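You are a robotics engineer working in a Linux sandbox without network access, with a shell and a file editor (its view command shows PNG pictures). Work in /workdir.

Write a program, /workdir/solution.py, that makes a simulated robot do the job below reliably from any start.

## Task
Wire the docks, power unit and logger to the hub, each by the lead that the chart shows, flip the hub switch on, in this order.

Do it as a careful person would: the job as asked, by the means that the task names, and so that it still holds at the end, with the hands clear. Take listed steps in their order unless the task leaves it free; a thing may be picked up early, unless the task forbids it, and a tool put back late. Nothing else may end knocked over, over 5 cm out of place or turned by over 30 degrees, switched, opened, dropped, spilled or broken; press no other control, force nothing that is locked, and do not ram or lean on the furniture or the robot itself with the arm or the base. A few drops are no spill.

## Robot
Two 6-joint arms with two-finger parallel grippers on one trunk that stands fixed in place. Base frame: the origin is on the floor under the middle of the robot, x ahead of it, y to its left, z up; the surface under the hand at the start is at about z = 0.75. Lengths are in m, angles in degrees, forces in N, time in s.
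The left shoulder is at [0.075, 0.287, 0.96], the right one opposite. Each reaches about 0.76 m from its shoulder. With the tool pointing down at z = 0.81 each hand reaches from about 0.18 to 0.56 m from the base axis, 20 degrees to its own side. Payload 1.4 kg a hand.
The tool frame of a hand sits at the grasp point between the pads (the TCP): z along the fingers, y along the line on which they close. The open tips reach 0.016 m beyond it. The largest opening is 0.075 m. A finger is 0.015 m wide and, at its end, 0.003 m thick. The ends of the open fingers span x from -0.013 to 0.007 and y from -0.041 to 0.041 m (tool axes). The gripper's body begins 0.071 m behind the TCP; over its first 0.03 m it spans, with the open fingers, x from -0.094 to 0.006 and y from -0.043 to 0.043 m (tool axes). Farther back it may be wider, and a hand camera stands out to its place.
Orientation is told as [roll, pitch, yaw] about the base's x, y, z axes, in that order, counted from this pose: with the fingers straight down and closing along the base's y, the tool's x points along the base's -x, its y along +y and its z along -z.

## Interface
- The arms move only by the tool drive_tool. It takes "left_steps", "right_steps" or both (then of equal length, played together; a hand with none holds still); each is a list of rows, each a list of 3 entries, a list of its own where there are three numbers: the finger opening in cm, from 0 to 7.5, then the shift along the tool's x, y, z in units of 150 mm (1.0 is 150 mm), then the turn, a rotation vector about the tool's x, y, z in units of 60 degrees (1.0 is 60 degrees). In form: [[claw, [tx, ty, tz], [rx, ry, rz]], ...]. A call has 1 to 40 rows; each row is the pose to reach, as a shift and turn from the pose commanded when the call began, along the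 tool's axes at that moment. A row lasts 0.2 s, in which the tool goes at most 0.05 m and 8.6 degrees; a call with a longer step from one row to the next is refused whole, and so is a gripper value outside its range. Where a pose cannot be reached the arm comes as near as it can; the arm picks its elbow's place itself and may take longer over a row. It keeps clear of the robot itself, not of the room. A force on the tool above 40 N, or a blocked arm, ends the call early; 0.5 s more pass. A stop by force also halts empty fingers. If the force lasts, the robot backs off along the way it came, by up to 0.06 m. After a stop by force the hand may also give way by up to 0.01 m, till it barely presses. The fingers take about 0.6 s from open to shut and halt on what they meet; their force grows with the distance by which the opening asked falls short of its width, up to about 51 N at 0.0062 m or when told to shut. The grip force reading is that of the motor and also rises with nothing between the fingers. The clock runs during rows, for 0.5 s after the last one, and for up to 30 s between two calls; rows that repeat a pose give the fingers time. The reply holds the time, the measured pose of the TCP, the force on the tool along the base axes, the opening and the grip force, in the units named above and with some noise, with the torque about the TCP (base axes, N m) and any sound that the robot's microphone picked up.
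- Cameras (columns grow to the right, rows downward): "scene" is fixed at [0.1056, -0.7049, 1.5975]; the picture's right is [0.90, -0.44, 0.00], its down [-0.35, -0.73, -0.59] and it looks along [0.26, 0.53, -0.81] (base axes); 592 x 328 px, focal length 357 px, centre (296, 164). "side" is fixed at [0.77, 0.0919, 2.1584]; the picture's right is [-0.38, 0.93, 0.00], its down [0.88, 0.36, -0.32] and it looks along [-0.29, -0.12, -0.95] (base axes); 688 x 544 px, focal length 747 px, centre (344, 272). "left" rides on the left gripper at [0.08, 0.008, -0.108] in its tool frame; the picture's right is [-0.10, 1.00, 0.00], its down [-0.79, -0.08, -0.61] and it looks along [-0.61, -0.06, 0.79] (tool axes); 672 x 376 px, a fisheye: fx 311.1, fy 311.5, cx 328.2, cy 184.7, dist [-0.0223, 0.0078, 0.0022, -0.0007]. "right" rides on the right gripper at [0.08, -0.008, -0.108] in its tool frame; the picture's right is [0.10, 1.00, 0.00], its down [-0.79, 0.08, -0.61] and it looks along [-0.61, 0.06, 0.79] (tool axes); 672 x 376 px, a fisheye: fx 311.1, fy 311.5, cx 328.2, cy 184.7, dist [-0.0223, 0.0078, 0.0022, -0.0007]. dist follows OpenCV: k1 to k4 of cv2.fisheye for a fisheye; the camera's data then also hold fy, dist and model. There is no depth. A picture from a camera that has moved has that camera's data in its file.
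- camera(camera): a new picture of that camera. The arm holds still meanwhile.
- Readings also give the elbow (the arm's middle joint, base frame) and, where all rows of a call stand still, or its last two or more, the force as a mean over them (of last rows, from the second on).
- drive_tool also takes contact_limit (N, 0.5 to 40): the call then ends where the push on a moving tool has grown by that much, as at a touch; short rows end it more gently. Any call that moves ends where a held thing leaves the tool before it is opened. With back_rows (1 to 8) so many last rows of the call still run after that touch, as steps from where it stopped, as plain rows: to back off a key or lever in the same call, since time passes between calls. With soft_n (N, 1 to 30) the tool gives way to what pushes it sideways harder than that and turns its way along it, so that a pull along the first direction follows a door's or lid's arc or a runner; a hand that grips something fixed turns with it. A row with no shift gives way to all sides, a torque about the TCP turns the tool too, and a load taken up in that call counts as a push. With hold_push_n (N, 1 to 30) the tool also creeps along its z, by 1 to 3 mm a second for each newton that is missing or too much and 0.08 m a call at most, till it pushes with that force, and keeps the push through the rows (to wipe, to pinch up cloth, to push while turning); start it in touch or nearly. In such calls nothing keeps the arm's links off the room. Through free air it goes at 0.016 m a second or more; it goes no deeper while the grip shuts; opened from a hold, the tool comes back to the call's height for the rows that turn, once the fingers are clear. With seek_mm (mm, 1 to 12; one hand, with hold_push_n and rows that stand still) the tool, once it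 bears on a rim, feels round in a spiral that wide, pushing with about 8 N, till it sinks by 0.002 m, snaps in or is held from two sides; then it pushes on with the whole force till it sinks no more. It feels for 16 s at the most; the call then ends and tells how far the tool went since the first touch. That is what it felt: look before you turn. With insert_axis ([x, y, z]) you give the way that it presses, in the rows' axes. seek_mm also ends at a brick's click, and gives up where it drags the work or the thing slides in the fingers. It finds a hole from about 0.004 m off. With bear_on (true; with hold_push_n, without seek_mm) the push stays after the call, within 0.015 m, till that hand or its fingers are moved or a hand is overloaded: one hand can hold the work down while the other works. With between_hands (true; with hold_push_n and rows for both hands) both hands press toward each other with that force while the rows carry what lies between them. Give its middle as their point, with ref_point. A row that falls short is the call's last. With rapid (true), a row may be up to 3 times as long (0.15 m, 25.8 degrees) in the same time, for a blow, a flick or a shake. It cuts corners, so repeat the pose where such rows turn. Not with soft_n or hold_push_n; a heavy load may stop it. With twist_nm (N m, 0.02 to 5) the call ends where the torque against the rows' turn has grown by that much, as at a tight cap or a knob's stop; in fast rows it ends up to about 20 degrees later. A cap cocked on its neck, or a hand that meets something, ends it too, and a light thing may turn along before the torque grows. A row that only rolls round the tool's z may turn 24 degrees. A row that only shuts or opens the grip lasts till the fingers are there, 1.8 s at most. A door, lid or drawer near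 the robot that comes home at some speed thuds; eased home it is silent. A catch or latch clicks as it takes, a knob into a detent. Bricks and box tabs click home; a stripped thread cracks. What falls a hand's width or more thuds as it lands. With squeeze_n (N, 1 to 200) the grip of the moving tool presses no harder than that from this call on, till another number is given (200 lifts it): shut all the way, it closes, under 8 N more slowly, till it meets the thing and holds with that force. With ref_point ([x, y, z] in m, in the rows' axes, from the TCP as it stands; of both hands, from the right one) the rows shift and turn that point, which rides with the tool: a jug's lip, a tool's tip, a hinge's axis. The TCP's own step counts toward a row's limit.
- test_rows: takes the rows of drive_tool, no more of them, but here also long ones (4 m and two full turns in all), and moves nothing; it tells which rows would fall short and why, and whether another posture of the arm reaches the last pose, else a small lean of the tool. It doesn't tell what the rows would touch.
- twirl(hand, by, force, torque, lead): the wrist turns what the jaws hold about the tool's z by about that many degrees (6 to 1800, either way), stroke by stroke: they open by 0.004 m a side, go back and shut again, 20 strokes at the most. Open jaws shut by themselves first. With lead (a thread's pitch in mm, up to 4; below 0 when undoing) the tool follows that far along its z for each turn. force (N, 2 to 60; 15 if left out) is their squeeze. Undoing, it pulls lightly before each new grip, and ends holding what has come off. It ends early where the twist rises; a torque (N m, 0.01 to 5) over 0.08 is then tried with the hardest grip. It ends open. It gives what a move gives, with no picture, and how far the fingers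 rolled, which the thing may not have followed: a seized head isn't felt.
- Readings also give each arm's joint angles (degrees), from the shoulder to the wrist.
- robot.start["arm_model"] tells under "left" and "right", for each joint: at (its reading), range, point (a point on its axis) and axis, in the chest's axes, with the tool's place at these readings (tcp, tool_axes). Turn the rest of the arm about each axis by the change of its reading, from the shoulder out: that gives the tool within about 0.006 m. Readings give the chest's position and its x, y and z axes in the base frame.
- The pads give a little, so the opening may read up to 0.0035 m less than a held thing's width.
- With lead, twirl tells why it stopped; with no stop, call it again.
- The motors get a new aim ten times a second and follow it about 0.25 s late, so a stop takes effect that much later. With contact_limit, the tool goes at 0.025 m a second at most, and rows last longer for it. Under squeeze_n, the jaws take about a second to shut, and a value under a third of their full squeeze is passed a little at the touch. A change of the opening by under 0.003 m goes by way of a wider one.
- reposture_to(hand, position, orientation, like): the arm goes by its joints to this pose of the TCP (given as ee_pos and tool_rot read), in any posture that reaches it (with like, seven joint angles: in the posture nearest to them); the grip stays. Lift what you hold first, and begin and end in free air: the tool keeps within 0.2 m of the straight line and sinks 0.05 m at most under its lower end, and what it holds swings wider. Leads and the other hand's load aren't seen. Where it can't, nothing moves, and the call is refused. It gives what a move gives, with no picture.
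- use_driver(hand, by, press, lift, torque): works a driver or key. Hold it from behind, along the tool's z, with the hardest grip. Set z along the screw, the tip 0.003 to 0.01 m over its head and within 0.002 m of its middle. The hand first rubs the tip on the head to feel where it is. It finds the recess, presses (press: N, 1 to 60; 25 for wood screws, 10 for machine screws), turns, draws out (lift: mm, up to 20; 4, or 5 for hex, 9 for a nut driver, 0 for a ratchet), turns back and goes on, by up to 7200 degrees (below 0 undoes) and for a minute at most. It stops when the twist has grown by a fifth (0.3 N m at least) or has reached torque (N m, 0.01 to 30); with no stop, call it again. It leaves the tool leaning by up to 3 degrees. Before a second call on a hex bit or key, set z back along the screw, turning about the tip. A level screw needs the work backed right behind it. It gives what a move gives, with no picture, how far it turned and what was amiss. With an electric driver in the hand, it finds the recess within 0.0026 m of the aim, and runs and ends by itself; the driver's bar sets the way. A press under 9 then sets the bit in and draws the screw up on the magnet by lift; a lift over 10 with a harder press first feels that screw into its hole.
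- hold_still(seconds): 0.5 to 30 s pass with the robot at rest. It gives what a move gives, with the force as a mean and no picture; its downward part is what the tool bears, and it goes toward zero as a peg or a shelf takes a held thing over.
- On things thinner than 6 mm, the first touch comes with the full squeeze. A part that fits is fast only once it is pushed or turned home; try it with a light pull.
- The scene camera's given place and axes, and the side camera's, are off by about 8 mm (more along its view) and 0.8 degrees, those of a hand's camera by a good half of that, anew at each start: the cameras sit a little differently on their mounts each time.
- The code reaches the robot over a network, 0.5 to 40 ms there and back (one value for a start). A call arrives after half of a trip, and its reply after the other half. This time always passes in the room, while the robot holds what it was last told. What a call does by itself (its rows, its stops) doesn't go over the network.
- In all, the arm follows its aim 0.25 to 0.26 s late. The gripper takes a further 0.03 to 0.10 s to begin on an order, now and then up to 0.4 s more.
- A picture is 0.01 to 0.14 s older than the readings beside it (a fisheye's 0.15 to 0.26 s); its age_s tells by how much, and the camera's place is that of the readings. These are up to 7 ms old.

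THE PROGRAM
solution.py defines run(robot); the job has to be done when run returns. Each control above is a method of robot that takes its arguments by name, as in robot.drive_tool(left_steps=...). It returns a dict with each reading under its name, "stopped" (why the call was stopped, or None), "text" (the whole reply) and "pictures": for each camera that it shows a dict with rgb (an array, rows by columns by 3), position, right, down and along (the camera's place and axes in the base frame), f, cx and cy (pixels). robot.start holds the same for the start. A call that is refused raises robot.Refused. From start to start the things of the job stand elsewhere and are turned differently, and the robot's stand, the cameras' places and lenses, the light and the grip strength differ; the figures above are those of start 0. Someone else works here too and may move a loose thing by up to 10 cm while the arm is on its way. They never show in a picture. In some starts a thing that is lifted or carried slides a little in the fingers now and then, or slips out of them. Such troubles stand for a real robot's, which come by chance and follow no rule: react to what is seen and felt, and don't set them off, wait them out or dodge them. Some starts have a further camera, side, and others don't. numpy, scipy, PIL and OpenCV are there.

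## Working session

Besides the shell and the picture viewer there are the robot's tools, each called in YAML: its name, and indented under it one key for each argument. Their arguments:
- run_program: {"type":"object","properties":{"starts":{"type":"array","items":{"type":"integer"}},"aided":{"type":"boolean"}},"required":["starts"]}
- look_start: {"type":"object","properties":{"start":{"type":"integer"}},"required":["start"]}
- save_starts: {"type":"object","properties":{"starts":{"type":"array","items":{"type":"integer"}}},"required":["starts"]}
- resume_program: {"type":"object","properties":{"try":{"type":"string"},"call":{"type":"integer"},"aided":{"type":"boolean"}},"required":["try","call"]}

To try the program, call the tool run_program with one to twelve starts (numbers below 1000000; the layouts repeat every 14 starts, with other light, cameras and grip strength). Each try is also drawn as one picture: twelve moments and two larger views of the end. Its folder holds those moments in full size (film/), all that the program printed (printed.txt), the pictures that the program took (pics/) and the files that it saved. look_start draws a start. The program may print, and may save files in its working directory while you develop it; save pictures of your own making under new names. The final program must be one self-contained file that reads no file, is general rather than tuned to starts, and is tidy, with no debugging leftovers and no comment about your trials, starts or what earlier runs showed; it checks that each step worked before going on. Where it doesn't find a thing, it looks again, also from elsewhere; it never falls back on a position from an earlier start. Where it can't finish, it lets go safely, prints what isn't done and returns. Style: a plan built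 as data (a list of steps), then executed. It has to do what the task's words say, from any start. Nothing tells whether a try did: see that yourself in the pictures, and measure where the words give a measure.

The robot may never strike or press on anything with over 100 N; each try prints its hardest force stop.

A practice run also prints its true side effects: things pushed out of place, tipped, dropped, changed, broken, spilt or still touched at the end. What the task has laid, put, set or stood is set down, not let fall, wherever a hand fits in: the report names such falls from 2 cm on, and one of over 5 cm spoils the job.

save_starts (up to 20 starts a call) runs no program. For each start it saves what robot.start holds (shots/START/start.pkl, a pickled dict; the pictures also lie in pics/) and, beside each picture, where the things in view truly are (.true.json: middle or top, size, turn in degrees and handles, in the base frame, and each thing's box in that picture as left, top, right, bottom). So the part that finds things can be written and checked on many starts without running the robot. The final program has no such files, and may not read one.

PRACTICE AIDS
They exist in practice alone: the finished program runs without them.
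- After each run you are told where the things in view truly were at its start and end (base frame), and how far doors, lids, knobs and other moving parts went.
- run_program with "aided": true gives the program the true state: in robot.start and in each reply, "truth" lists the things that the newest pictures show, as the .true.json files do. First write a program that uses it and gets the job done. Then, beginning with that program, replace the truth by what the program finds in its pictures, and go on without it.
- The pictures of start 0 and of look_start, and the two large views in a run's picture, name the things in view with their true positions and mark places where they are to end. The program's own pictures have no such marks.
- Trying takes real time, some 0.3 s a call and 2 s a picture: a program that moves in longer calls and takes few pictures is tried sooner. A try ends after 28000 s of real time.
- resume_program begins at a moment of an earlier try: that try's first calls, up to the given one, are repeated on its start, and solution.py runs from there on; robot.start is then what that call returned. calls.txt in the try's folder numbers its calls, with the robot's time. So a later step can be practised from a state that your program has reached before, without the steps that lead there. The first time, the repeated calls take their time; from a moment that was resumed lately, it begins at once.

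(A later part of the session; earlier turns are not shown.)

```bash
cd /workdir; cat src/e_arm.py
```

```text
# ---------------------------------------------------------------- the arms

JOINT_LOW = np.array([-148, -88, 2, -88, 20, -118.0])
JOINT_HIGH = np.array([173, 118, 175, 88, 160, 118.0])
STIFFNESS = np.array([80, 80, 80, 11, 10, 10.0])
SHOULDER = {hand: np.array([0.06, 0.3 * SIDE[hand], 0.96]) for hand in HANDS}
UPPER_ARM, FOREARM, WRIST = 0.264, np.array([0.245, 0, 0.06]), 0.074
WRIST_TO_TCP = np.array([0.044, 0, 0.1663])
LINK_MASS = np.array([1.5, 1.0, 0.47, 0.4, 0.75])
LENS = np.array([0.08, 0, -0.108])
PAD = np.array([-0.002, 0, 0.008])
GAZE = np.array([-0.37, 0, 0.93])
FINGERTIP = np.array([0.0056, 0.0016, 0.0124])
TRUNK = np.array([[-0.2, -0.41, 0.795, 0.147, 0.41, 0.845], [-0.04, -0.04, 0, 0.04, 0.04, 2],
                  [0, 0.26, 0.8, 0.1, 0.34, 1], [0, -0.34, 0.8, 0.1, -0.26, 1]])
OPEN = 0.075
MOST_ROWS = 21  # keeps the turn within one call under half a circle
FENCE = 0.56  # the arms keep this near to the hub on either side
NOWHERE = np.array([[9, 9, -9.0]])


def chain(hand, q):
    """The joints' points and axes, and the tool's pose, at the joint angles q."""
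    s, q = SIDE[hand], np.moveaxis(q, -1, 0)
    frame, points, axes = Pose(np.broadcast_to(SHOULDER[hand], q.shape[1:] + (3,))), [], []
    for axis, angle, link in ((-s * Z, q[0], 0.02 * X), (Y, q[1], UPPER_ARM * Z), (Y, q[2] - 90, FOREARM),
                              (Y, q[3], WRIST * X), (s * Z, q[4] - 90, 0 * X), (-s * X, q[5], 0 * X)):
        points.append(frame.p)
        axes.append(frame.R @ axis)
        turn = frame.R @ about(axis, angle)
        frame = Pose(frame.p + turn @ link, turn)
    turn = frame.R @ np.column_stack([-Z, Y, X])
    return np.stack(points, -2), np.stack(axes, -2), Pose(frame.p + turn @ WRIST_TO_TCP, turn)


def joints_for(hand, tool):
    """The joint angles for a tool pose, and the length by which the arm could reach farther."""
    s = SIDE[hand]
    x, y, z = np.moveaxis(tool @ -WRIST_TO_TCP - SHOULDER[hand], -1, 0)
    heading = np.arctan2(y, x)
    R = spin(-heading[..., None] * Z) @ tool.R
    swing, pitch = np.arcsin(np.clip(R[..., 1, 2], -1, 1)), np.arctan2(-R[..., 2, 2], R[..., 0, 2])
    out, up = np.hypot(x, y) - 0.02 - WRIST * np.cos(pitch), z + WRIST * np.sin(pitch)
    a, b, span = UPPER_ARM, norm(FOREARM), np.hypot(out, up)
    elbow = np.arccos(np.clip((span ** 2 - a * a - b * b) / (2 * a * b), -1, 1))
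    upper = np.arctan2(up, out) + np.arctan2(b * np.sin(elbow), a + b * np.cos(elbow))
    fore = upper - elbow - np.arctan2(FOREARM[2], FOREARM[0])
    rolled = spin(-swing[..., None] * Z) @ spin(-pitch[..., None] * Y) @ R
    roll = np.arctan2(rolled[..., 1, 0], -rolled[..., 2, 0])
    q = np.stack([-s * heading, np.pi / 2 - upper, upper - fore, pitch + fore, np.pi / 2 + s * swing, -s * roll], -1)
    return np.degrees(q), a + b - span


def wrist_turn(hand, q):
    """The tool's rotation at the joint angles q. The sign of its quaternion tells a whole turn from none."""
    s, q = SIDE[hand], q.T
    return (Rotation.from_euler("ZY", np.stack([-s * q[0], q[1:4].sum(0) - 90], -1), degrees=True)
            * Rotation.from_euler("ZXY", np.stack([s * (q[4] - 90), -s * q[5], 0 * q[5] + 90], -1), degrees=True))


def gravity_torques(points, axes, tool):
    centres = np.stack([points[..., 1:3, :].mean(-2), points[..., 2:4, :].mean(-2), points[..., 4, :],
                        points[..., 4, :], tool @ [-0.04, 0, -0.11]], -2)
    moments = np.cross(centres[..., None, :, :] - points[..., None, :], -9.81 * Z) * LINK_MASS[:, None]
    return (np.triu(np.ones((6, 5)), -1) * dot(moments, axes[..., None, :])).sum(-1)


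class Calibration:
    """Where a hand truly is on the bench, learned from what its camera sees of the devices.

    The terms: the camera's shift and turn on its mount, each joint's offset, each joint's sag
    for a newton metre, and the shift and turn of the arm's foot.
    """

    SPREAD = np.array([0.004, 0.004, 0.007] + [0.007] * 3 + [0.03] * 6 + [1e-6, 0.001, 0.002, 0.006, 0.006, 1e-6]
                      + [0.07, 0.07, 0.004] + [0.003, 0.003, 0.015])
    SLACK = np.diag([0.0004 ** 2] * 3 + [0.0015 ** 2] * 3)

    def __init__(self, hand, mount):
        self.hand, self.mount = hand, mount
        self.terms = np.zeros(len(self.SPREAD))
        self.covariance = np.diag(self.SPREAD ** 2)
        self.sightings, self.tips = [], (np.zeros((0, len(self.terms))), np.zeros(0))

    def foot(self):
        """The base frame as this arm has it, on the bench."""
        root, turn = SHOULDER[self.hand], spin(self.terms[21:])
        return Pose(root - turn @ root + self.terms[18:21] - WORK_AREA, turn)

    def lens(self):
        """The camera's pose in the tool's frame."""
        return self.mount @ Pose(self.terms[:3], spin(self.terms[3:6]))

    def misreading(self, q):
        return np.degrees(self.terms[6:12] + self.terms[12:18] * gravity_torques(*chain(self.hand, q)))

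    def tool(self, q):
        """The true pose at the joint readings q."""
        return self.foot() @ chain(self.hand, q + self.misreading(q))[2]

    def joints(self, tool):
        """The joint readings at a true pose."""
        q = joints_for(self.hand, self.foot().inv() @ tool)[0]
        return q - self.misreading(q)

    def room(self, tool):
        """Degrees left to the nearest limit of a joint, or of the reach."""
        q, spare = joints_for(self.hand, self.foot().inv() @ tool)
        q = q - np.degrees(self.terms[6:12])
        return np.minimum(np.minimum(q - JOINT_LOW, JOINT_HIGH - q).min(-1), 700 * spare)

    def camera(self, q):
        """The camera's true pose, and how it changes with the terms."""
        points, axes, tool = chain(self.hand, q)
        torques = gravity_torques(points, axes, tool)[..., None, :]
        camera, foot = self.tool(q) @ self.lens(), self.foot()
        points, axes = foot @ points, axes @ foot.R.T
        levers = camera.p[..., None, :] - points
        slope = np.zeros(q.shape + self.terms.shape)
        slope[..., :3, :3] = slope[..., 3:, 3:6] = camera.R
        slope[..., 6:12] = np.concatenate([np.cross(axes, levers), axes], -1).swapaxes(-1, -2)
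        slope[..., 12:18] = slope[..., 6:12] * torques
        slope[..., 18:] = np.eye(6)
        slope[..., :3, 21:] = np.cross(np.eye(3), levers[..., :1, :]).swapaxes(-1, -2)
        return camera, slope

    def learn(self, q, camera, information):
        doubt = np.linalg.inv(0.5 * information + np.eye(6)) + self.SLACK
        self.sightings.append((q, camera, np.linalg.inv(doubt)))
        self.solve()

    def learn_tips(self, pictures, gap):
        """Ties the camera to the fingertips, which stay dark in all its pictures while the rest changes."""
        light, picture = np.exp(np.max([picture.log.mean(-1) for picture in pictures], 0)), pictures[0]
        tips = (FINGERTIP + gap / 2 * Y) * [[1, 1, 1], [1, -1, 1]]
        expected, found = picture.project(tips, self.lens()), []
        for x, y in np.rint(expected).astype(int) - 14:
            patch = cv2.resize(light[y:y + 29, x:x + 29], None, fx=4, fy=4, interpolation=cv2.INTER_CUBIC)
            dark = patch < (np.percentile(patch, 5) + np.percentile(patch[:40], 30)) / 2
            labels = cv2.connectedComponents(dark.astype(np.uint8))[1]
            rows, columns = np.nonzero(labels == np.bincount(labels[dark]).argmax())
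            found.append(np.array([columns[rows < rows.min() + 8].mean(), rows.min()]) / 4 + [x, y] - 0.375)
        miss = (found - expected).ravel()
        note('tips', miss.round(1))  #D
        if np.abs(miss).max() < 10 and np.abs(miss[:2] - miss[2:]).max() < 4:
            moved = (self.lens() @ Pose().nudged(1e-5 * np.eye(6))).inv() @ tips
            slope = np.zeros((4, len(self.terms)))
            slope[:, :6] = (picture.project(moved, Pose()) - expected).reshape(6, 4).T / 1e-5
            self.tips = slope / 0.8, (miss + slope @ self.terms) / 0.8
            self.solve()

    def solve(self):
        tip_slope, tip_places = self.tips
        prior = np.diag(self.SPREAD ** -2.0) + tip_slope.T @ tip_slope
        postures, cameras, weights = zip(*self.sightings)
        postures, cameras, weights = np.array(postures), Pose.join(cameras), np.array(weights)
        for _ in range(3):
            model, slope = self.camera(postures)
            miss = model.minus(cameras)
            surprise = np.einsum("ni,nij,nj->n", miss, weights, miss) * (len(postures) > 4)
            weighted = slope.swapaxes(1, 2) @ weights / (1 + surprise / 30)[:, None, None]
            self.covariance = np.linalg.inv((weighted @ slope).sum(0) + prior)
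            pull = np.einsum("nij,nj->i", weighted, miss) + prior @ self.terms - tip_places @ tip_slope
            self.terms = self.terms - self.covariance @ pull


class Hand:
    """A hand's shape in its tool frame at one opening: fingers, body, motor and camera."""

    END = ((0.007, 0.016, 0.003), (-0.007, 0.016, 0.003), (-0.013, 0.013, 0.003))
    SEEN_END = ((0.002, 0.0155, 0.002), (-0.006, 0.0155, 0.002))
    KINK = ((0.006, -0.01, 0.006), (-0.028, -0.01, 0.005))
    ROOT = ((0.007, -0.058, 0.028), (-0.07, -0.058, 0.02))

    def __init__(self, gap):
        def fingers(profile, spacing):
            return [Solid([[x, s * (gap / 2 + y), z] for x, z, thick in profile for y in (0, thick)], spacing)
                    for s in (1, -1)]

        camera = np.vstack([box_corners(LENS - [0.008, 0.018, 0.026], LENS + [0.02, 0.018, 0.006]),
                            box_corners((-0.012, -0.004, -0.124), (-0.01, 0.004, -0.114))])
        rest = fingers(self.KINK + self.ROOT, 0.025) + [
            Solid(box_corners((-0.097, -0.046, -0.1), (0.008, 0.046, -0.058)), 0.035),
            Solid(box_corners((-0.075, -0.032, -0.2), (-0.012, 0.032, -0.1)), 0.05), Solid(camera, 0.04)]
        self.solids = fingers(self.END + self.KINK, 0.007) + rest
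        self.seen = fingers(self.SEEN_END + self.KINK, 0.01) + rest
        self.points = np.concatenate([solid.points for solid in self.solids])
        self.sides = np.repeat([1, -1, 1, -1, 0, 0, 0], [len(solid.points) for solid in self.solids])[:, None]
        self.balls = np.array([[x, s * y, z, radius] for s in (1, -1) for x, y, z, radius in (
            (-0.004, gap / 2 + 0.002, 0.004, 0.013), (-0.015, gap / 2 + 0.004, -0.022, 0.021),
            (-0.028, gap / 2 + 0.008, -0.048, 0.028), (-0.018, 0.022, -0.08, 0.033), (-0.072, 0.022, -0.08, 0.033))]
            + [[-0.044, 0, -0.125, 0.04], [-0.044, 0, -0.17, 0.042], [0.03, 0, -0.12, 0.02], [0.085, 0, -0.117, 0.028]])

    def distance(self, points):
        return np.min([solid.distance(points) for solid in self.solids], 0)


@lru_cache(None)
def hand_of_millimetres(gap):
    return Hand(gap / 1000)


def hand_shape(gap):
    return hand_of_millimetres(round(1000 * gap))


class Arm:
    """One arm. Poses are true ones on the bench; aim is the commanded pose as the robot reads it."""

    WRIST_BALLS = [11, 14, 15, 16, 17, 18]

    def __init__(self, rig, hand):
        self.rig, self.hand = rig, hand
        self.aim, self.opening = self.read, min(self.gap, OPEN)
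        self.load, self.sag, self.resting, self.failures = None, np.zeros(6), False, []
        self.model = Calibration(hand, self.read.inv() @ Picture(rig.robot.start["pictures"][hand]).given)

    def reading(self, name):
        return self.rig.readings[f"{self.hand}_{name}"]

    @property
    def read(self):
        turn = Rotation.from_euler("xyz", self.reading("tool_rot"), degrees=True).as_matrix()
        return Pose(self.reading("ee_pos"), turn @ DOWN)

    @property
    def gap(self):
        return self.reading("finger_gap")

    @property
    def q(self):
        return joints_for(self.hand, self.read)[0]

    @property
    def aim_q(self):
        return joints_for(self.hand, self.aim)[0]

    @property
    def pose(self):
        return self.model.tool(self.q)

    @property
    def other(self):
        return self.rig.arms[OTHER[self.hand]]

    def winding(self, plugs, grips):
        """360 where the arm, with these grips, has turned a plug once more than its pose tells; else 0."""
        wrist = wrist_turn(self.hand, self.model.joints(plugs @ grips))
        return 360 * (dot(wrist.as_quat(), (plugs.rotation() * grips.rotation()).as_quat()) < 0)

    def twist(self):
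        """The twist of the lead in hand, but for a constant."""
        plug = self.pose @ self.load.pose
        return self.load.twists(plug) + self.winding(plug, self.load.pose.inv())

    def rows(self, reads):
        steps = self.aim.inv() @ reads
        return {self.hand + "_steps": [[100 * self.opening, list(p / 0.15), list(turn / 60)]
                                       for p, turn in zip(steps.p, np.degrees(rotvec(steps.R)))]}

    def drive(self, postures, step=0.04, pressing=False):
        """Goes through these joint postures, each in one row or more; returns what the robot said."""
        rows, last = [], self.aim_q
        for q in np.clip(postures, np.minimum(JOINT_LOW, last), np.maximum(JOINT_HIGH, last)):
            path = chain(self.hand, np.linspace(last, q, 9))[2]
            change = path[1:].minus(path[:-1])
            count = int(8 * max(norm(change[:, :3]).max() / step, np.degrees(norm(change[:, 3:]).max()) / 8)) + 1
            rows += list(np.linspace(last, q, count + 1)[1:])
            last = q
        said, self.resting = "", False
        for first in range(0, len(rows), MOST_ROWS):
            reads = chain(self.hand, np.array(rows[first:first + MOST_ROWS]))[2]
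            short = re.search(r"\(row (\d+): ([^;]*)", self.rig.call("test_rows", **self.rows(reads))["text"])
            if short:
                if "other arm" not in short[2]:
                    self.failures += [(rows[first + int(short[1]) - 1], 12)] * 2
                raise Obstructed(f"the {self.hand} arm cannot go there: {short[2]}")
            before = self.load and self.twist()
            reply = self.rig.call("drive_tool", **self.rows(reads))
            said += reply["text"]
            self.aim = self.read if reply["stopped"] else reads[-1]
            if self.load:
                self.load.twist = wrapped(self.load.twist + self.twist() - before, 720)
                self.load.follow(self.pose @ self.load.pose)
            if reply["stopped"] and not (pressing and "blocked" in reply["stopped"]):
                raise Trouble(reply["stopped"])
        return said

    def grip(self, opening):
        self.opening = opening
        if self.rig.call("drive_tool", **self.rows(Pose.join([self.aim] * 2)))["stopped"]:
            self.aim = self.read
        return self.gap

    def balls(self, q):
        """Balls that cover the hand and the arm: their middles and radii."""
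        joints, _, tool = chain(self.hand, q + np.degrees(self.model.terms[6:12]))
        hand = hand_shape(max(self.opening, 0.012)).balls
        links = [joints[..., a, :] + share * (joints[..., a + 1, :] - joints[..., a, :])
                 for a, share in ((3, 0), (2, 0.75), (2, 0.5), (2, 0.25), (2, 0), (1, 0.5), (1, 0))]
        middles = np.concatenate([tool @ hand[:, :3], np.stack(links, -2)], -2)
        return self.model.foot() @ middles, np.concatenate([hand[:, 3], np.full(len(links), 0.045)])

    def crowding(self, q, lead=NOWHERE):
        """A cost for nearing the trunk, the fence, the standing leads, a loose lead, and postures that failed."""
        middles, radii = self.balls(q)
        trunk = (box_distance(self.model.foot().inv() @ middles, TRUNK) - radii)[..., :-3].min(-1)
        fence = (np.abs(middles[..., 1]) + radii)[..., :-3].max(-1) - FENCE
        cost = np.minimum(np.maximum(0.032 - trunk, 0) / 0.01, 3) ** 2 + (np.maximum(fence, 0) / 0.01) ** 2
        for points, margin, weight in ((self.rig.cords, 0.01, 50), (lead, 0.015, 150)):
            cost = cost + weight * np.maximum(margin + radii - ball_distance(middles, points, 0), 0).max(-1)
        return cost + sum(3 * np.exp(-dot(q - failed, q - failed) / width ** 2) for failed, width in self.failures)

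    def risk(self, q, alone=False, lead=NOWHERE):
        """A cost for nearing anything; over 10 is a touch."""
        return self.nearness(q, alone) + self.crowding(q, lead)

    def nearness(self, q, alone=False):
        """The part of the risk that comes from the table, the devices and the other arm."""
        middles, radii = self.balls(q)
        gaps = np.minimum(middles[..., 2], box_distance(middles, self.rig.boxes))
        if not alone:
            gaps = np.minimum(gaps, ball_distance(middles, *self.other.balls(self.other.q)))
        return 10 * (np.maximum(0.03 - (gaps - radii).min(-1), 0) / 0.03) ** 3

    def travel(self, tool):
        """Goes to a pose through free air, by the best of many ways."""
        goal, count = self.model.joints(tool), 120
        for scatter in (1, 1.5, 2):
            start = self.aim_q
            shares = (RANDOM.uniform(0, 0.5, (count, 2)) + [0, 0.5])[..., None]
            detour = RANDOM.normal([-0.015, 0, 0.06], 0.05, (count, 1, 3)) + RANDOM.normal(0, 0.025, (count, 2, 3))
            vias = self.model.tool(start + shares * (goal - start))
            vias = vias.shifted(detour * np.linspace(0, 1.5 * scatter, count)[:, None, None])
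            ways = np.concatenate([np.tile(start, (count, 1, 1)), self.model.joints(vias), np.tile(goal, (count, 1, 1))], 1)
            path = np.linspace(ways[:, :-1], ways[:, 1:], 7, axis=2).reshape(count, -1, 6)
            near, tools = self.nearness(path), self.model.tool(path)
            if self.load:
                near = near + self.load.strain(tools @ self.load.pose)
            risks = near + self.crowding(path, NOWHERE if self.load else self.rig.lead)
            lengths = norm(np.diff(tools.p, axis=1)) + 0.002 * np.abs(np.diff(path, axis=1)).max(-1)
            costs = (lengths * (3 + 10 * risks[:, 1:])).sum(1) + risks.max(1)
            costs[(self.model.room(vias).min(1) < 1) | (near.max(1) > max(10, near[0, [0, -1]].max() + 1))] = np.inf
            best = costs.argmin()
            note(self.hand, 'travel', mm(tool.p), best, round(costs[best], 1), risks[best, [0, -1]].round(1), round(risks[best].max(), 1))  #D
            if np.isfinite(costs[best]):
                with suppress(Obstructed):
                    self.drive([*ways[best, 1:], *self.shaken(goal)[3:]], 0.03 if self.load else 0.04)
                    self.sag = np.zeros(6)
                    return
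        self.failures.append((goal, 20))
        raise Trouble(f"the {self.hand} arm has no free way")

    def viewpoint(self, target, distance, liking, alone):
        """The cost and pose of the best free place to see the target from; liking judges lines of sight."""
        count = 2500
        turns = tool_axes(RANDOM.uniform(-150, 150, count), RANDOM.uniform(-40, 70, count))
        farther, aside = RANDOM.uniform(0, 0.8, count) ** 2, RANDOM.normal(0, 0.12, count)
        gaze = unit(GAZE + aside[:, None] * Y) * distance * (1 + farther[:, None])
        tools = Pose(target - (turns @ (LENS + gaze)[..., None])[..., 0], turns)
        keep = self.model.room(tools) > 4
        if not keep.any():
            return np.inf, None
        tools, other = tools[keep], self.other.pose.inv()
        q, sights = self.model.joints(tools), unit(target - tools @ LENS)
        blocked = hidden(np.tile(target, (len(q), 1)), tools @ LENS, self.rig.boxes) + (not alone) * np.any(
            [solid.hit(other @ target, -sights @ other.R.T) < distance for solid in hand_shape(self.other.gap).seen], 0)
        costs = (self.risk(q, alone, self.rig.lead) + 5 * blocked + 0.005 * np.abs(q - self.aim_q).max(-1) - liking(sights)
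                 + 3 * (farther + aside ** 2)[keep] + 0.3 * np.abs(tools.x[:, 1]))
        return costs.min(), tools[costs.argmin()]

    @staticmethod
    def shaken(q, shake=1.0):
        """Postures that die away round q, so that the joints' friction lets them come to rest there."""
        return [q + shake * size * np.array([1, 1, 1, 2, 2, 2]) for size in (0.5, -0.4, 0.3, -0.2, 0.1, 0)]

    def line(self, end, spacing=0.015):
        start = self.model.tool(self.aim_q)
        change = end.minus(start)
        shares = np.linspace(0, 1, int(norm(change[:3]) / spacing) + 2)[1:, None]
        return list(self.model.joints(start.nudged(shares * change)))

    def slide(self, tool, step=0.02):
        """Goes straight to a pose."""
        return self.drive(self.line(tool, step), 1.1 * step)

    def settle(self, tool, within=0.001, shake=1.0, point=PAD, tries=4):
        """Brings a point of the tool to rest as at this pose, making up for the joints' sag and friction."""
        goal, errors = self.model.joints(tool), []
        for k in range(tries):
            q = goal + self.sag
            self.drive(self.line(self.model.tool(q)) + self.shaken(q, shake), 0.02)
            errors.append(mm(self.pose @ point - tool @ point))  #D
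            if norm(self.pose @ point - tool @ point) < within:
                break
            self.sag = np.clip(self.sag + 0.7 * (goal - self.q), -2.5, 2.5)
        note(self.hand, 'settle', *errors, self.sag.round(2))  #D

    def pressing(self, tool, point, force):
        """The postures to command so that a point of the tool presses with this force."""
        q = self.model.joints(tool)
        points, axes, _ = chain(self.hand, q)
        foot = self.model.foot()
        levers = (tool @ point)[..., None, :] - foot @ points
        return q + np.degrees(np.cross(axes @ foot.R.T, levers) @ force / STIFFNESS)

    def rest(self):
        """Goes out of the way, up in front of its shoulder."""
        if not self.resting:
            self.travel(self.model.foot() @ Pose([0.29, 0.33 * SIDE[self.hand], 1.0], tool_axes(0, 5)))
        self.resting = True

    def look(self):
        """A picture from the hand's camera, placed on the bench as well as the devices allow."""
        picture = Picture(self.rig.call("camera", camera=self.hand)["pictures"][self.hand])
        q = joints_for(self.hand, picture.given @ self.model.mount.inv())[0]
        guess, slope = self.model.camera(q)
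        picture.pose = guess
        for solid in hand_shape(self.gap).seen[:5]:
            picture.cover(solid, self.model.tool(q), ["black"], 0.001)
        for solid in hand_shape(self.other.gap).seen:
            picture.cover(solid, self.other.pose, ["black"], 0.001)
        doubt = slope @ self.model.covariance @ slope.T + 4 * self.model.SLACK
        stage = min((len(self.model.sightings) + 2) // 3, 2)
        starts = guess.nudged(RANDOM.multivariate_normal(np.zeros(6), doubt, 30) * (np.arange(30) > 0)[:, None])
        if stage == 0:
            match_bench(picture, doubt)
            starts = Pose().nudged(RANDOM.normal(size=(60, 6)) * ([0.002] * 3 + [0.025] * 2 + [0.005])) @ picture.pose
        fits = []
        for picture.pose in starts[:2] if stage == 2 else starts:
            fits.append((*fit_camera(picture, guess, doubt, [10, 7, 5, 4, 3, 2, 2][stage:]), picture.pose))
        agree, share, information, picture.pose = max(fits, key=lambda fit: fit[0])
        picture.quality = agree, round(share, 2)  #D
        picture.guess = guess  #D
        if agree >= (60, 50, 25)[stage] and share > (0.72, 0.62, 0.5)[stage]:
            pull = np.linalg.solve(doubt, picture.pose.minus(guess))
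            alone = picture.pose.nudged(np.linalg.solve(information + np.linalg.inv(20 * doubt), pull))
            self.model.learn(q, alone, information)
        else:
            picture.pose = guess
        picture.tool = picture.pose @ self.model.lens().inv()
        for box, colours in zip(self.rig.boxes, self.rig.paints):
            picture.cover(box_solid(*box), Pose(), colours, 0.001)
        return picture


class Rig:
    """The robot with its newest readings, and what is in its way: boxes, standing leads and the loose lead."""

    def __init__(self, robot):
        self.robot, self.readings = robot, dict(robot.start)
        self.arms = {hand: Arm(self, hand) for hand in HANDS}
        self.boxes, self.paints, self.cords, self.lead = FIXTURES, FIXTURE_PAINT, NOWHERE, NOWHERE
        self.popped = False  # a plug was heard to come out of its socket

    def call(self, name, **arguments):
        try:
            reply = getattr(self.robot, name)(**arguments)
        except self.robot.Refused as refusal:
            raise Trouble(f"{name} was refused: {refusal}")
        self.readings.update(reply)
        self.popped |= bool(re.search(r"heard:.*\bpop", reply["text"]))
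        return reply
```

```bash
cd /workdir; cat src/f_plan.py
```

```text
# ---------------------------------------------------------------- choosing grips
# A plug lies flat but goes in upright, and a hand cannot lean that far at the table. So it is
# mostly passed from hand to hand: one holds the front of its body, the other the rear.
# A grip is the tool's pose in the plug's frame.

SLANTS = np.repeat([35, 45, 58, 72, 90, 108, 123, -52, -70, -90, -115], 4)
TURNS = about(Z, np.tile([0, 90, 180, 270], len(SLANTS) // 4)) @ about(Y, -SLANTS)
STATIONS = np.arange(-0.031, 0.004, 0.002)
CENTRE = len(STATIONS) // 2
PAD_OUTLINE = ConvexHull([corner[:2] for corner in Hand.END + Hand.KINK]).equations
STAND_OFF = 0.06
PLAY = 0.013
SNUG = 0.004
HANDOVER_COST = 2.0
ROUND_PICK_COST = 4.0  # a round plug tends to turn in a grip that was taken on the table
TAUT = 0.26
SURVEY = np.array([[-0.16, y, 0] for y in (0, 0.2, -0.2, 0.36, -0.36)] + [[0.03, y, 0] for y in (0, 0.25, -0.25)])


def grip_gap(plug, grips):
    return np.where(np.abs(grips.y[..., 0]) > 0.75, *plug.size)


def contact(plug, grips):
    """Points on the two sides that face the pads, in the tool's frame, and which of them the pads cover."""
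    across, along = np.meshgrid(np.linspace(-0.42, 0.42, 6), np.linspace(-BODY + 0.0005, -0.0005, 25))
    sides = [np.stack([s + 0 * across, across], -1) for s in (0.5, -0.5)]
    wide, thin = (np.concatenate([np.dstack([side[..., ::order] * plug.size, along]).reshape(-1, 3) for side in sides])
                  for order in (1, -1))
    points = grips.inv() @ np.where((np.abs(grips.y[..., 0]) > 0.75)[..., None, None], wide, thin)
    return points, (points[..., ::2] @ PAD_OUTLINE[:, :2].T + PAD_OUTLINE[:, 2]).max(-1) < 0


def weakness(plug, grips):
    """A cost for the pads covering little of the plug, and for bending its lead."""
    covered = contact(plug, grips)[1]
    share = covered.reshape(covered.shape[:-1] + (2, -1)).mean(-1).min(-1)
    area = share * BODY * np.sqrt(0.009 * (plug.size.sum() - grip_gap(plug, grips)))
    slant = degrees_between(grips.z, Z)
    return np.where(area > 35e-6, (70e-6 / (area + 1e-9)) ** 2 + (np.maximum(60 - slant, 0) / 30) ** 2, np.inf)


def hand_points(tools, gaps):
    shape = hand_shape(0)
    return tools @ (shape.points + shape.sides * Y * np.asarray(gaps)[..., None, None] / 2)


def above_table(tools, openings):
    """The tool poses, lifted as far as needed to keep the fingers out of the table."""
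    tips = tools @ (np.array([[x, s, z] for x, z, _ in Hand.END + Hand.KINK for s in (0.5, -0.5)])
                    * np.stack(np.broadcast_arrays(1, np.asarray(openings) + 0.004, 1), -1)[..., None, :])
    return tools.shifted(np.maximum(-tips[..., 2].min(-1), 0)[..., None] * Z)


def clearance(tools, gaps, boxes):
    """The hand's distance from the table and the devices, less what its turn may be off by."""
    points, lever = hand_points(tools, gaps), norm(hand_shape(0).points - PAD)
    above = np.where(lever > 0.04, points[..., 2], 1)
    return (np.minimum(above, box_distance(points, boxes[boxes[:, 5] > 0.01])) - 0.04 * lever).min(-1)


def hands_apart(plug, one, two):
    """The least distance between two hands on one plug, while either comes or goes; two holds many grips."""
    least = np.inf
    for still, moving in ((one, two), (two, one)):
        shut, other = (float(np.ravel(grip_gap(plug, grip))[0]) - 0.001 for grip in (still, moving))
        for gap, back in ((other, 0), (other + PLAY, 0), (other + PLAY, 0.015), (other + PLAY, 0.04)):
            between = still.inv() @ moving.backed(back)
            for place, a, b in ((between, shut, gap), (between.inv(), gap, shut)):
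                points = (place @ hand_shape(b).points).astype(np.float32)
                least = np.minimum(least, (hand_shape(a).distance(points) - 0.05 * norm(points - PAD)).min(-1))
    return least


def squeeze(apart):
    return np.where(apart > 0.0005, (np.maximum(0.004 - apart, 0) / 0.002) ** 2, np.inf)


def cramp(room):
    return np.where(room > 3, (8 / np.maximum(room, 3)) ** 2, np.inf)


class Load:
    """A plug to be put into one of these sockets.

    spot is where it is thought to be on the bench, and pose where it is in the hand that holds it.
    far is the other end of its lead, which is either fast in a socket or trails over the table.
    twist is how far the lead has been twisted since the plug was picked up, and doubt how unsure pose is.
    strikes are places at which the plug was sought in vain.
    """

    def __init__(self, rig, colour, plug, sockets):
        self.rig, self.colour, self.plug, self.sockets, self.socket = rig, colour, plug, sockets, sockets[0]
        self.spot, self.pose, self.far, self.fast = SURVEY[0], None, None, False
        self.twist, self.doubt, self.strikes, self.handled = 0.0, 2, NOWHERE, False

    @property
    def seats(self):
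        """The plug's poses in the socket."""
        return Pose(SOCKETS[self.socket], about(Z, np.arange(0, 360, 15 if self.plug.round else 180)) @ DOWN)

    def strike(self, spot, times):
        self.strikes = np.vstack([self.strikes] + [spot] * times)

    def may_lie_at(self, spots):
        near = not self.fast or norm(spots - self.far) < CORD + 0.04
        return (near & (np.abs(spots[..., 0] + 0.06) < 0.27) & (np.abs(spots[..., 1]) < FENCE)
                & (box_distance(spots, self.rig.boxes[self.rig.boxes[:, 5] > 0.01]) > 0.002)
                & ((norm(spots[..., None, :2] - self.strikes[:, :2]) < 0.015).sum(-1) < 3))

    def follow(self, pose):
        """Notes where the plug is now, and the likely course of its lead."""
        rear, self.spot = pose @ CORD_END, pose.p * [1, 1, 0]
        if not self.fast:
            away = (-pose.z if self.far is None else self.far - rear) * [1, 1, 0]
            self.far = rear * [1, 1, 0] + unit(away) * min(norm(away), np.sqrt(max(TAUT ** 2 - rear[2] ** 2, 1e-4)))
        self.rig.lead = slack_lead(rear, -pose.z, self.far, Z if self.fast else unit((rear - self.far) * [1, 1, 0]))[3:]

    def strain(self, poses):
        """A cost for the plug nearing anything, and for its lead getting taut or being dragged."""
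        middles = poses @ MIDDLE
        near = 0.04 - np.minimum(middles[..., 2], box_distance(middles, self.rig.boxes))
        span = norm(poses @ (CORD_END - 0.025 * Z) - self.far - 0.025 * Z) + 0.05
        pull = np.maximum(span - CORD + 0.04, 0)
        return 10 * (np.maximum(near, 0) / 0.025) ** 3 + (10 * (pull / 0.04) ** 2 if self.fast else 4 * pull)

    def twists(self, poses):
        """The lead's twist with the plug at these poses, but for a constant and for whole turns of the arm."""
        along = unit((poses.p - self.far) * [1, 1, 0])
        untwisted = shortest_turn(along, poses.z) * shortest_turn(Z, along)
        rest = (untwisted.inv() * poses.rotation()).as_quat()
        return np.degrees(2 * np.arctan2(rest[..., 2], rest[..., 3]))

    def kink(self, twist):
        """A cost for twist, which makes the lead throw loops."""
        return np.minimum((twist / 120) ** 4, 15) * (1 if self.fast else 0.25)


class Planner:
    """Finds the cheapest chain of grips from where a plug is to its socket.

    The grips stand in a table with a row for each turn and a column for each station along the plug.
    places are poses of the plug in free air, at which it may pass from hand to hand.
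    """

    def __init__(self, rig):
        self.rig, self.blocks = rig, {}
        self.places = Pose(RANDOM.uniform([-0.2, -0.15, 0.09], [-0.05, 0.22, 0.22], (5000, 3)),
                           Rotation.random(5000, random_state=RANDOM).as_matrix())
        self.grips = Pose(STATIONS[:, None] * Z - (TURNS @ PAD)[:, None], TURNS[:, None])
        self.reach = {hand: [self.reach_with(arm, grip) for grip in self.grips[:, CENTRE]] for hand, arm in rig.arms.items()}

    def reach_with(self, arm, grip):
        """For each of the places: the cost of holding the plug there with this grip, and the arm's winding."""
        return self.hold_cost(arm, self.places @ grip), arm.winding(self.places, grip)

    @staticmethod
    def hold_cost(arm, tools):
        """The cost of a hand being at these poses, and of backing away from them."""
        cost = cramp(np.minimum(arm.model.room(tools), arm.model.room(tools.backed(STAND_OFF))))
        fine = np.isfinite(cost)
        for back in (0, STAND_OFF) if fine.any() else ():
            cost[fine] += 0.5 * arm.risk(arm.model.joints(tools[fine].backed(back)), alone=True)
        return cost

    def picks(self, arm, load, pose, pictures):
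        """Ways to pick the plug up: cost, row and column of the grip, tool pose, the plug's width and the play."""
        plug, count = load.plug, 12000
        rows, columns = RANDOM.choice(np.flatnonzero(np.abs(SLANTS) > 50), count), RANDOM.integers(len(STATIONS), size=count)
        level = Pose.from_axes(pose.p, np.cross(Z, pose.z) * np.sign(np.cross(Z, pose.z) @ pose.x + 1e-9), pose.z)
        roll = np.degrees(np.arctan2(level.x @ pose.y, level.x @ pose.x))
        rough = RANDOM.random((2, count)) < 0.4
        rolls = wrapped(roll, 90) * (1 if plug.round else RANDOM.random(count) ** 0.3)
        slips = rough[0] * RANDOM.normal(0, 14, count)
        skews = rough[1] * RANDOM.normal(0, 25, count)
        tools = pose.turned(about(Z, skews) @ about(pose.z, rolls + slips), MIDDLE) @ self.grips[rows, columns]
        costs = (slips / 40 if plug.round else (rolls + slips) / 16) ** 2 + (skews / 18) ** 2 + cramp(arm.model.room(tools))
        keep = np.flatnonzero(np.isfinite(costs) & (tools.z[:, 2] < -0.4) & (np.abs(tools.y[:, 2]) < 0.6))[:2500]
        if not len(keep):
            return None
        rows, columns, costs, tools = rows[keep], columns[keep], costs[keep], tools[keep]
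        points, covered = contact(plug, pose.inv() @ tools)
        widths, plays = 2 * (np.abs(points[..., 1]) * covered).max(1), RANDOM.choice([0.007, 0.01, 0.015], len(keep))
        coming = above_table(tools, widths + plays)
        costs = (costs + (0.015 - plays) / 0.008 + weakness(plug, pose.inv() @ above_table(tools, widths + SNUG))
                 + self.hold_cost_near(arm, coming, widths + plays, self.rig.lead))
        landing = np.array([[x, s, 0.013] for x in (-0.012, -0.003, 0.006) for s in (-0.5, -0.38, 0.38, 0.5)])
        spots = coming @ (landing * np.stack([1 + 0 * plays, widths + plays + 0.005, 1 + 0 * plays], -1)[:, None])
        others = [[picture.sample(picture.project(spots), picture.likeness(colour)) for picture in pictures]
                  for colour in DOCK_Y if colour != load.colour]
        return costs + np.min(others, 1).max(0).sum(-1), rows, columns, tools, widths, plays

    def hold_cost_near(self, arm, tools, gaps, lead=NOWHERE):
        """As hold_cost, for a hand that works close to the table or the devices."""
        cost = cramp(np.minimum(arm.model.room(tools), arm.model.room(tools.backed(STAND_OFF))))
        fine = np.isfinite(cost)
        if fine.any():
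            tools, gaps = tools[fine], np.broadcast_to(gaps, cost.shape)[fine]
            room = np.minimum(clearance(tools, gaps, self.rig.boxes), clearance(tools.backed(0.02), gaps, self.rig.boxes))
            cost[fine] += (np.where(room > -0.001, (np.maximum(0.005 - room, 0) / 0.003) ** 2, np.inf)
                           + arm.crowding(arm.model.joints(tools), lead)
                           + 0.3 * arm.risk(arm.model.joints(tools.backed(STAND_OFF)), True, lead))
        return cost

    def seating(self, arm, plug, seat, grips):
        """For each grip, the cost of pressing the plug home at this seat."""
        slants = np.degrees(np.arctan2(grips.x[..., 2], grips.z[..., 2]))
        costs, usable = np.full(slants.shape, np.inf), (slants > 20) & (slants < 71)
        if usable.any():
            tools = seat @ grips[usable]
            give = np.abs(arm.pressing(tools, PAD, -14 * Z) - arm.model.joints(tools)).max(-1)
            costs[usable] = (self.hold_cost_near(arm, tools, grip_gap(plug, grips[usable]) + 0.009)
                             + cramp(arm.model.room(tools.shifted(0.04 * Z))) + (np.maximum(give - 6, 0) / 2.5) ** 2)
        return costs

    def block(self, plug, grips, one, two):
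        """The cost of nearness between the hands, for all stations of two rows of grips."""
        key = plug.name, one, two
        if key not in self.blocks or len(TURNS) in key:
            count = len(STATIONS)
            shifts = np.arange(1 - count, count)
            apart, far = np.zeros(len(shifts)), np.abs(shifts) > 3
            apart[far] = hands_apart(plug, grips[one, 0], grips[two, 0].shifted(0.002 * shifts[far, None] * Z))
            self.blocks[key] = squeeze(apart)[np.arange(count) - np.arange(count)[:, None] + count - 1]
        return self.blocks[key]

    def meeting(self, giver, load, grips, rough, detour):
        """The best pose of the plug for passing it between these two grips, and its cost."""
        twists = RANDOM.normal(size=(8, 30, 6)) * ([0.02] * 3 + [0.15] * 3)
        places = Pose.join([self.places[np.argsort(rough)[:30]].nudged(twists * np.linspace(0, 1, 8)[:, None, None])])
        costs, balls = detour(places), []
        for arm, grip in zip((giver, giver.other), grips):
            costs = costs + self.hold_cost(arm, places @ grip)
            balls.append([arm.balls(arm.model.joints(places @ grip.backed(back))) for back in (0, STAND_OFF)])
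        for one, two in ((0, 0), (0, 1), (1, 0)):
            for (middles, radii), others in ((balls[0][one], balls[1][two]), (balls[1][two], balls[0][one])):
                gap = (ball_distance(middles[:, Arm.WRIST_BALLS], *others) - radii[Arm.WRIST_BALLS]).min(-1)
                costs = costs + 3 * (np.maximum(0.035 - gap, 0) / 0.03) ** 3
        return costs.min(), places[costs.argmin()]

    def plan(self, load, pose, holder=None, pictures=()):
        """The next move for a plug at this pose, lying or held, or None: a dict with the arm and what it needs.

        The table of grips gets a row for the present grip. Then all its rows are listed a second time,
        for the same grips with one more whole turn in the lead.
        """
        plug, arms, size = load.plug, self.rig.arms, len(TURNS) + 1
        held = load.pose.inv() if holder else self.grips[0, CENTRE]
        extra = held.shifted((STATIONS - STATIONS[CENTRE])[:, None] * Z)
        grips = Pose(np.concatenate([self.grips.p, extra.p[None]]), np.concatenate([self.grips.R, extra.R[None]]))
        weak = weakness(plug, grips)
        weak[-1] = np.where((np.arange(len(STATIONS)) == CENTRE) & bool(holder), min(weak[-1, CENTRE], 4), np.inf)
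        weak = np.vstack([weak, weak])
        offset = load.twist - load.twists(pose) - (holder.winding(pose, held) if holder else 0)

        def twists(poses, winding):
            twist = np.abs(wrapped(offset + load.twists(poses) + winding, 720))
            return np.concatenate([twist, 360 - twist])

        def detour(places):
            turns = places.angle_to(pose) + np.min([places.angle_to(seat) for seat in load.seats], 0)
            return (load.strain(places) + 0.5 * load.kink(wrapped(offset + load.twists(places))) + (turns / 200) ** 2
                    + 4 * norm(places.p - pose.p) + 2 * norm(places.p - load.seats.p[0]))

        starts, reach, seatings = {}, {}, {}
        for hand, arm in arms.items():
            costs, windings = np.swapaxes(self.reach[hand] + [self.reach_with(arm, held)], 0, 1)
            reach[hand] = np.where(twists(self.places, windings) < 180, np.vstack([costs, costs]), np.inf)
            seatings[hand] = weak + [np.tile(self.seating(arm, plug, seat, grips), (2, 1))
                                     + load.kink(twists(seat, arm.winding(seat, grips[:, CENTRE])))[:, None] for seat in load.seats]
            if arm is holder:
                starts[hand] = weak[-1, [CENTRE]], [size - 1], [CENTRE]
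            elif not holder and (picks := self.picks(arm, load, pose, pictures)):
                costs, rows, columns, tools = picks[:4]
                taken = tools @ grips[rows, columns].inv()
                wound = twists(taken, arm.winding(taken, grips[rows, columns]))[:len(rows)] > 180
                starts[hand] = costs, rows + size * wound, *picks[2:]
        detours = detour(self.places)
        meets = {"left": np.array([(row + detours + reach["right"]).min(1) for row in reach["left"]])}
        meets["right"] = meets["left"].T
        covered = contact(plug, grips)[1].reshape(size, len(STATIONS), 2, 25, 6).any((2, 4))
        ahead = covered.argmax(-1)[:, :, None, None] > 24 - covered[..., ::-1].argmax(-1)
        ahead[-1] = True
        near = np.tile(np.where(ahead | ahead.transpose(2, 3, 0, 1), np.float32(0), np.float32(np.inf)), (2, 1, 2, 1))
        blocked, met = set(), {}
        for _ in range(400):
            to_go = [{hand: seatings[hand].min(0) for hand in HANDS}]
            for _ in range(2):
                to_go.append({hand: ((near + (to_go[-1][OTHER[hand]] + weak).astype(np.float32)).min(3)
                                     + meets[hand][:, None]).min(2) + HANDOVER_COST for hand in HANDS})
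            totals = {(passes, hand): start[0] + to_go[passes][hand][start[1], start[2]]
                      + ROUND_PICK_COST * (plug.round and not holder and not passes)
                      for passes in range(3) for hand, start in starts.items()}
            if not totals or min(total.min() for total in totals.values()) > 40:
                break
            passes, first = min(totals, key=lambda key: totals[key].min())
            choice, known, chain = totals[passes, first].argmin(), len(blocked) + len(met), []
            hand, row, column = first, starts[first][1][choice], starts[first][2][choice]
            for left in range(passes - 1, -1, -1):
                onward = to_go[left][OTHER[hand]] + weak + meets[hand][row][:, None]
                next_row, next_column = np.unravel_index((near[row, column] + onward).argmin(), weak.shape)
                one, two, key = row % size, next_row % size, (row, next_row)[::SIDE[hand]]
                if (one, two) not in blocked:
                    blocked |= {(one, two), (two, one)}
                    block = self.block(plug, grips, one, two)
                    near[one::size, :, two::size], near[two::size, :, one::size] = block[:, None], block.T[:, None]
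                elif key not in met:
                    meets["left"][key], met[key] = self.meeting(
                        arms[hand], load, (grips[one, column], grips[two, next_column]),
                        detours + reach[hand][row] + reach[OTHER[hand]][next_row], detour)
                chain.append({"place": met.get(key), "grips": grips[two], "station": next_column, "onward": onward[next_row]})
                chain[-1]['say'] = (hand, (np.r_[SLANTS, 0][one], one % 4, mm(STATIONS[column])), (np.r_[SLANTS, 0][two], two % 4, mm(STATIONS[next_column])), near[row, column][next_row, next_column].round(1), meets[hand][row, next_row].round(1), weak[next_row, next_column].round(1))  #D
                hand, row, column = OTHER[hand], next_row, next_column
            if len(blocked) + len(met) == known:
                move = {"arm": arms[first], "passes": chain, "seat": load.seats[seatings[hand][:, row, column].argmin()]}
                move.update(zip(("tool", "width", "play"), (values[choice] for values in starts[first][3:])))
                note('plan', first, passes, round(totals[passes, first].min(), 1), 'start', round(starts[first][0][choice], 1), 'seat', round(seatings[hand][:, row, column].min(), 1), 'twist', round(load.twist), round(twists(move["seat"], arms[hand].winding(move["seat"], grips[:, CENTRE]))[row]), len(blocked) // 2, len(met), *[str(c['say']) for c in chain])  #D
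                return move
        note('no plan', len(blocked) // 2, len(met), {k: round(v.min(), 1) for k, v in totals.items()})  #D
        return None
```

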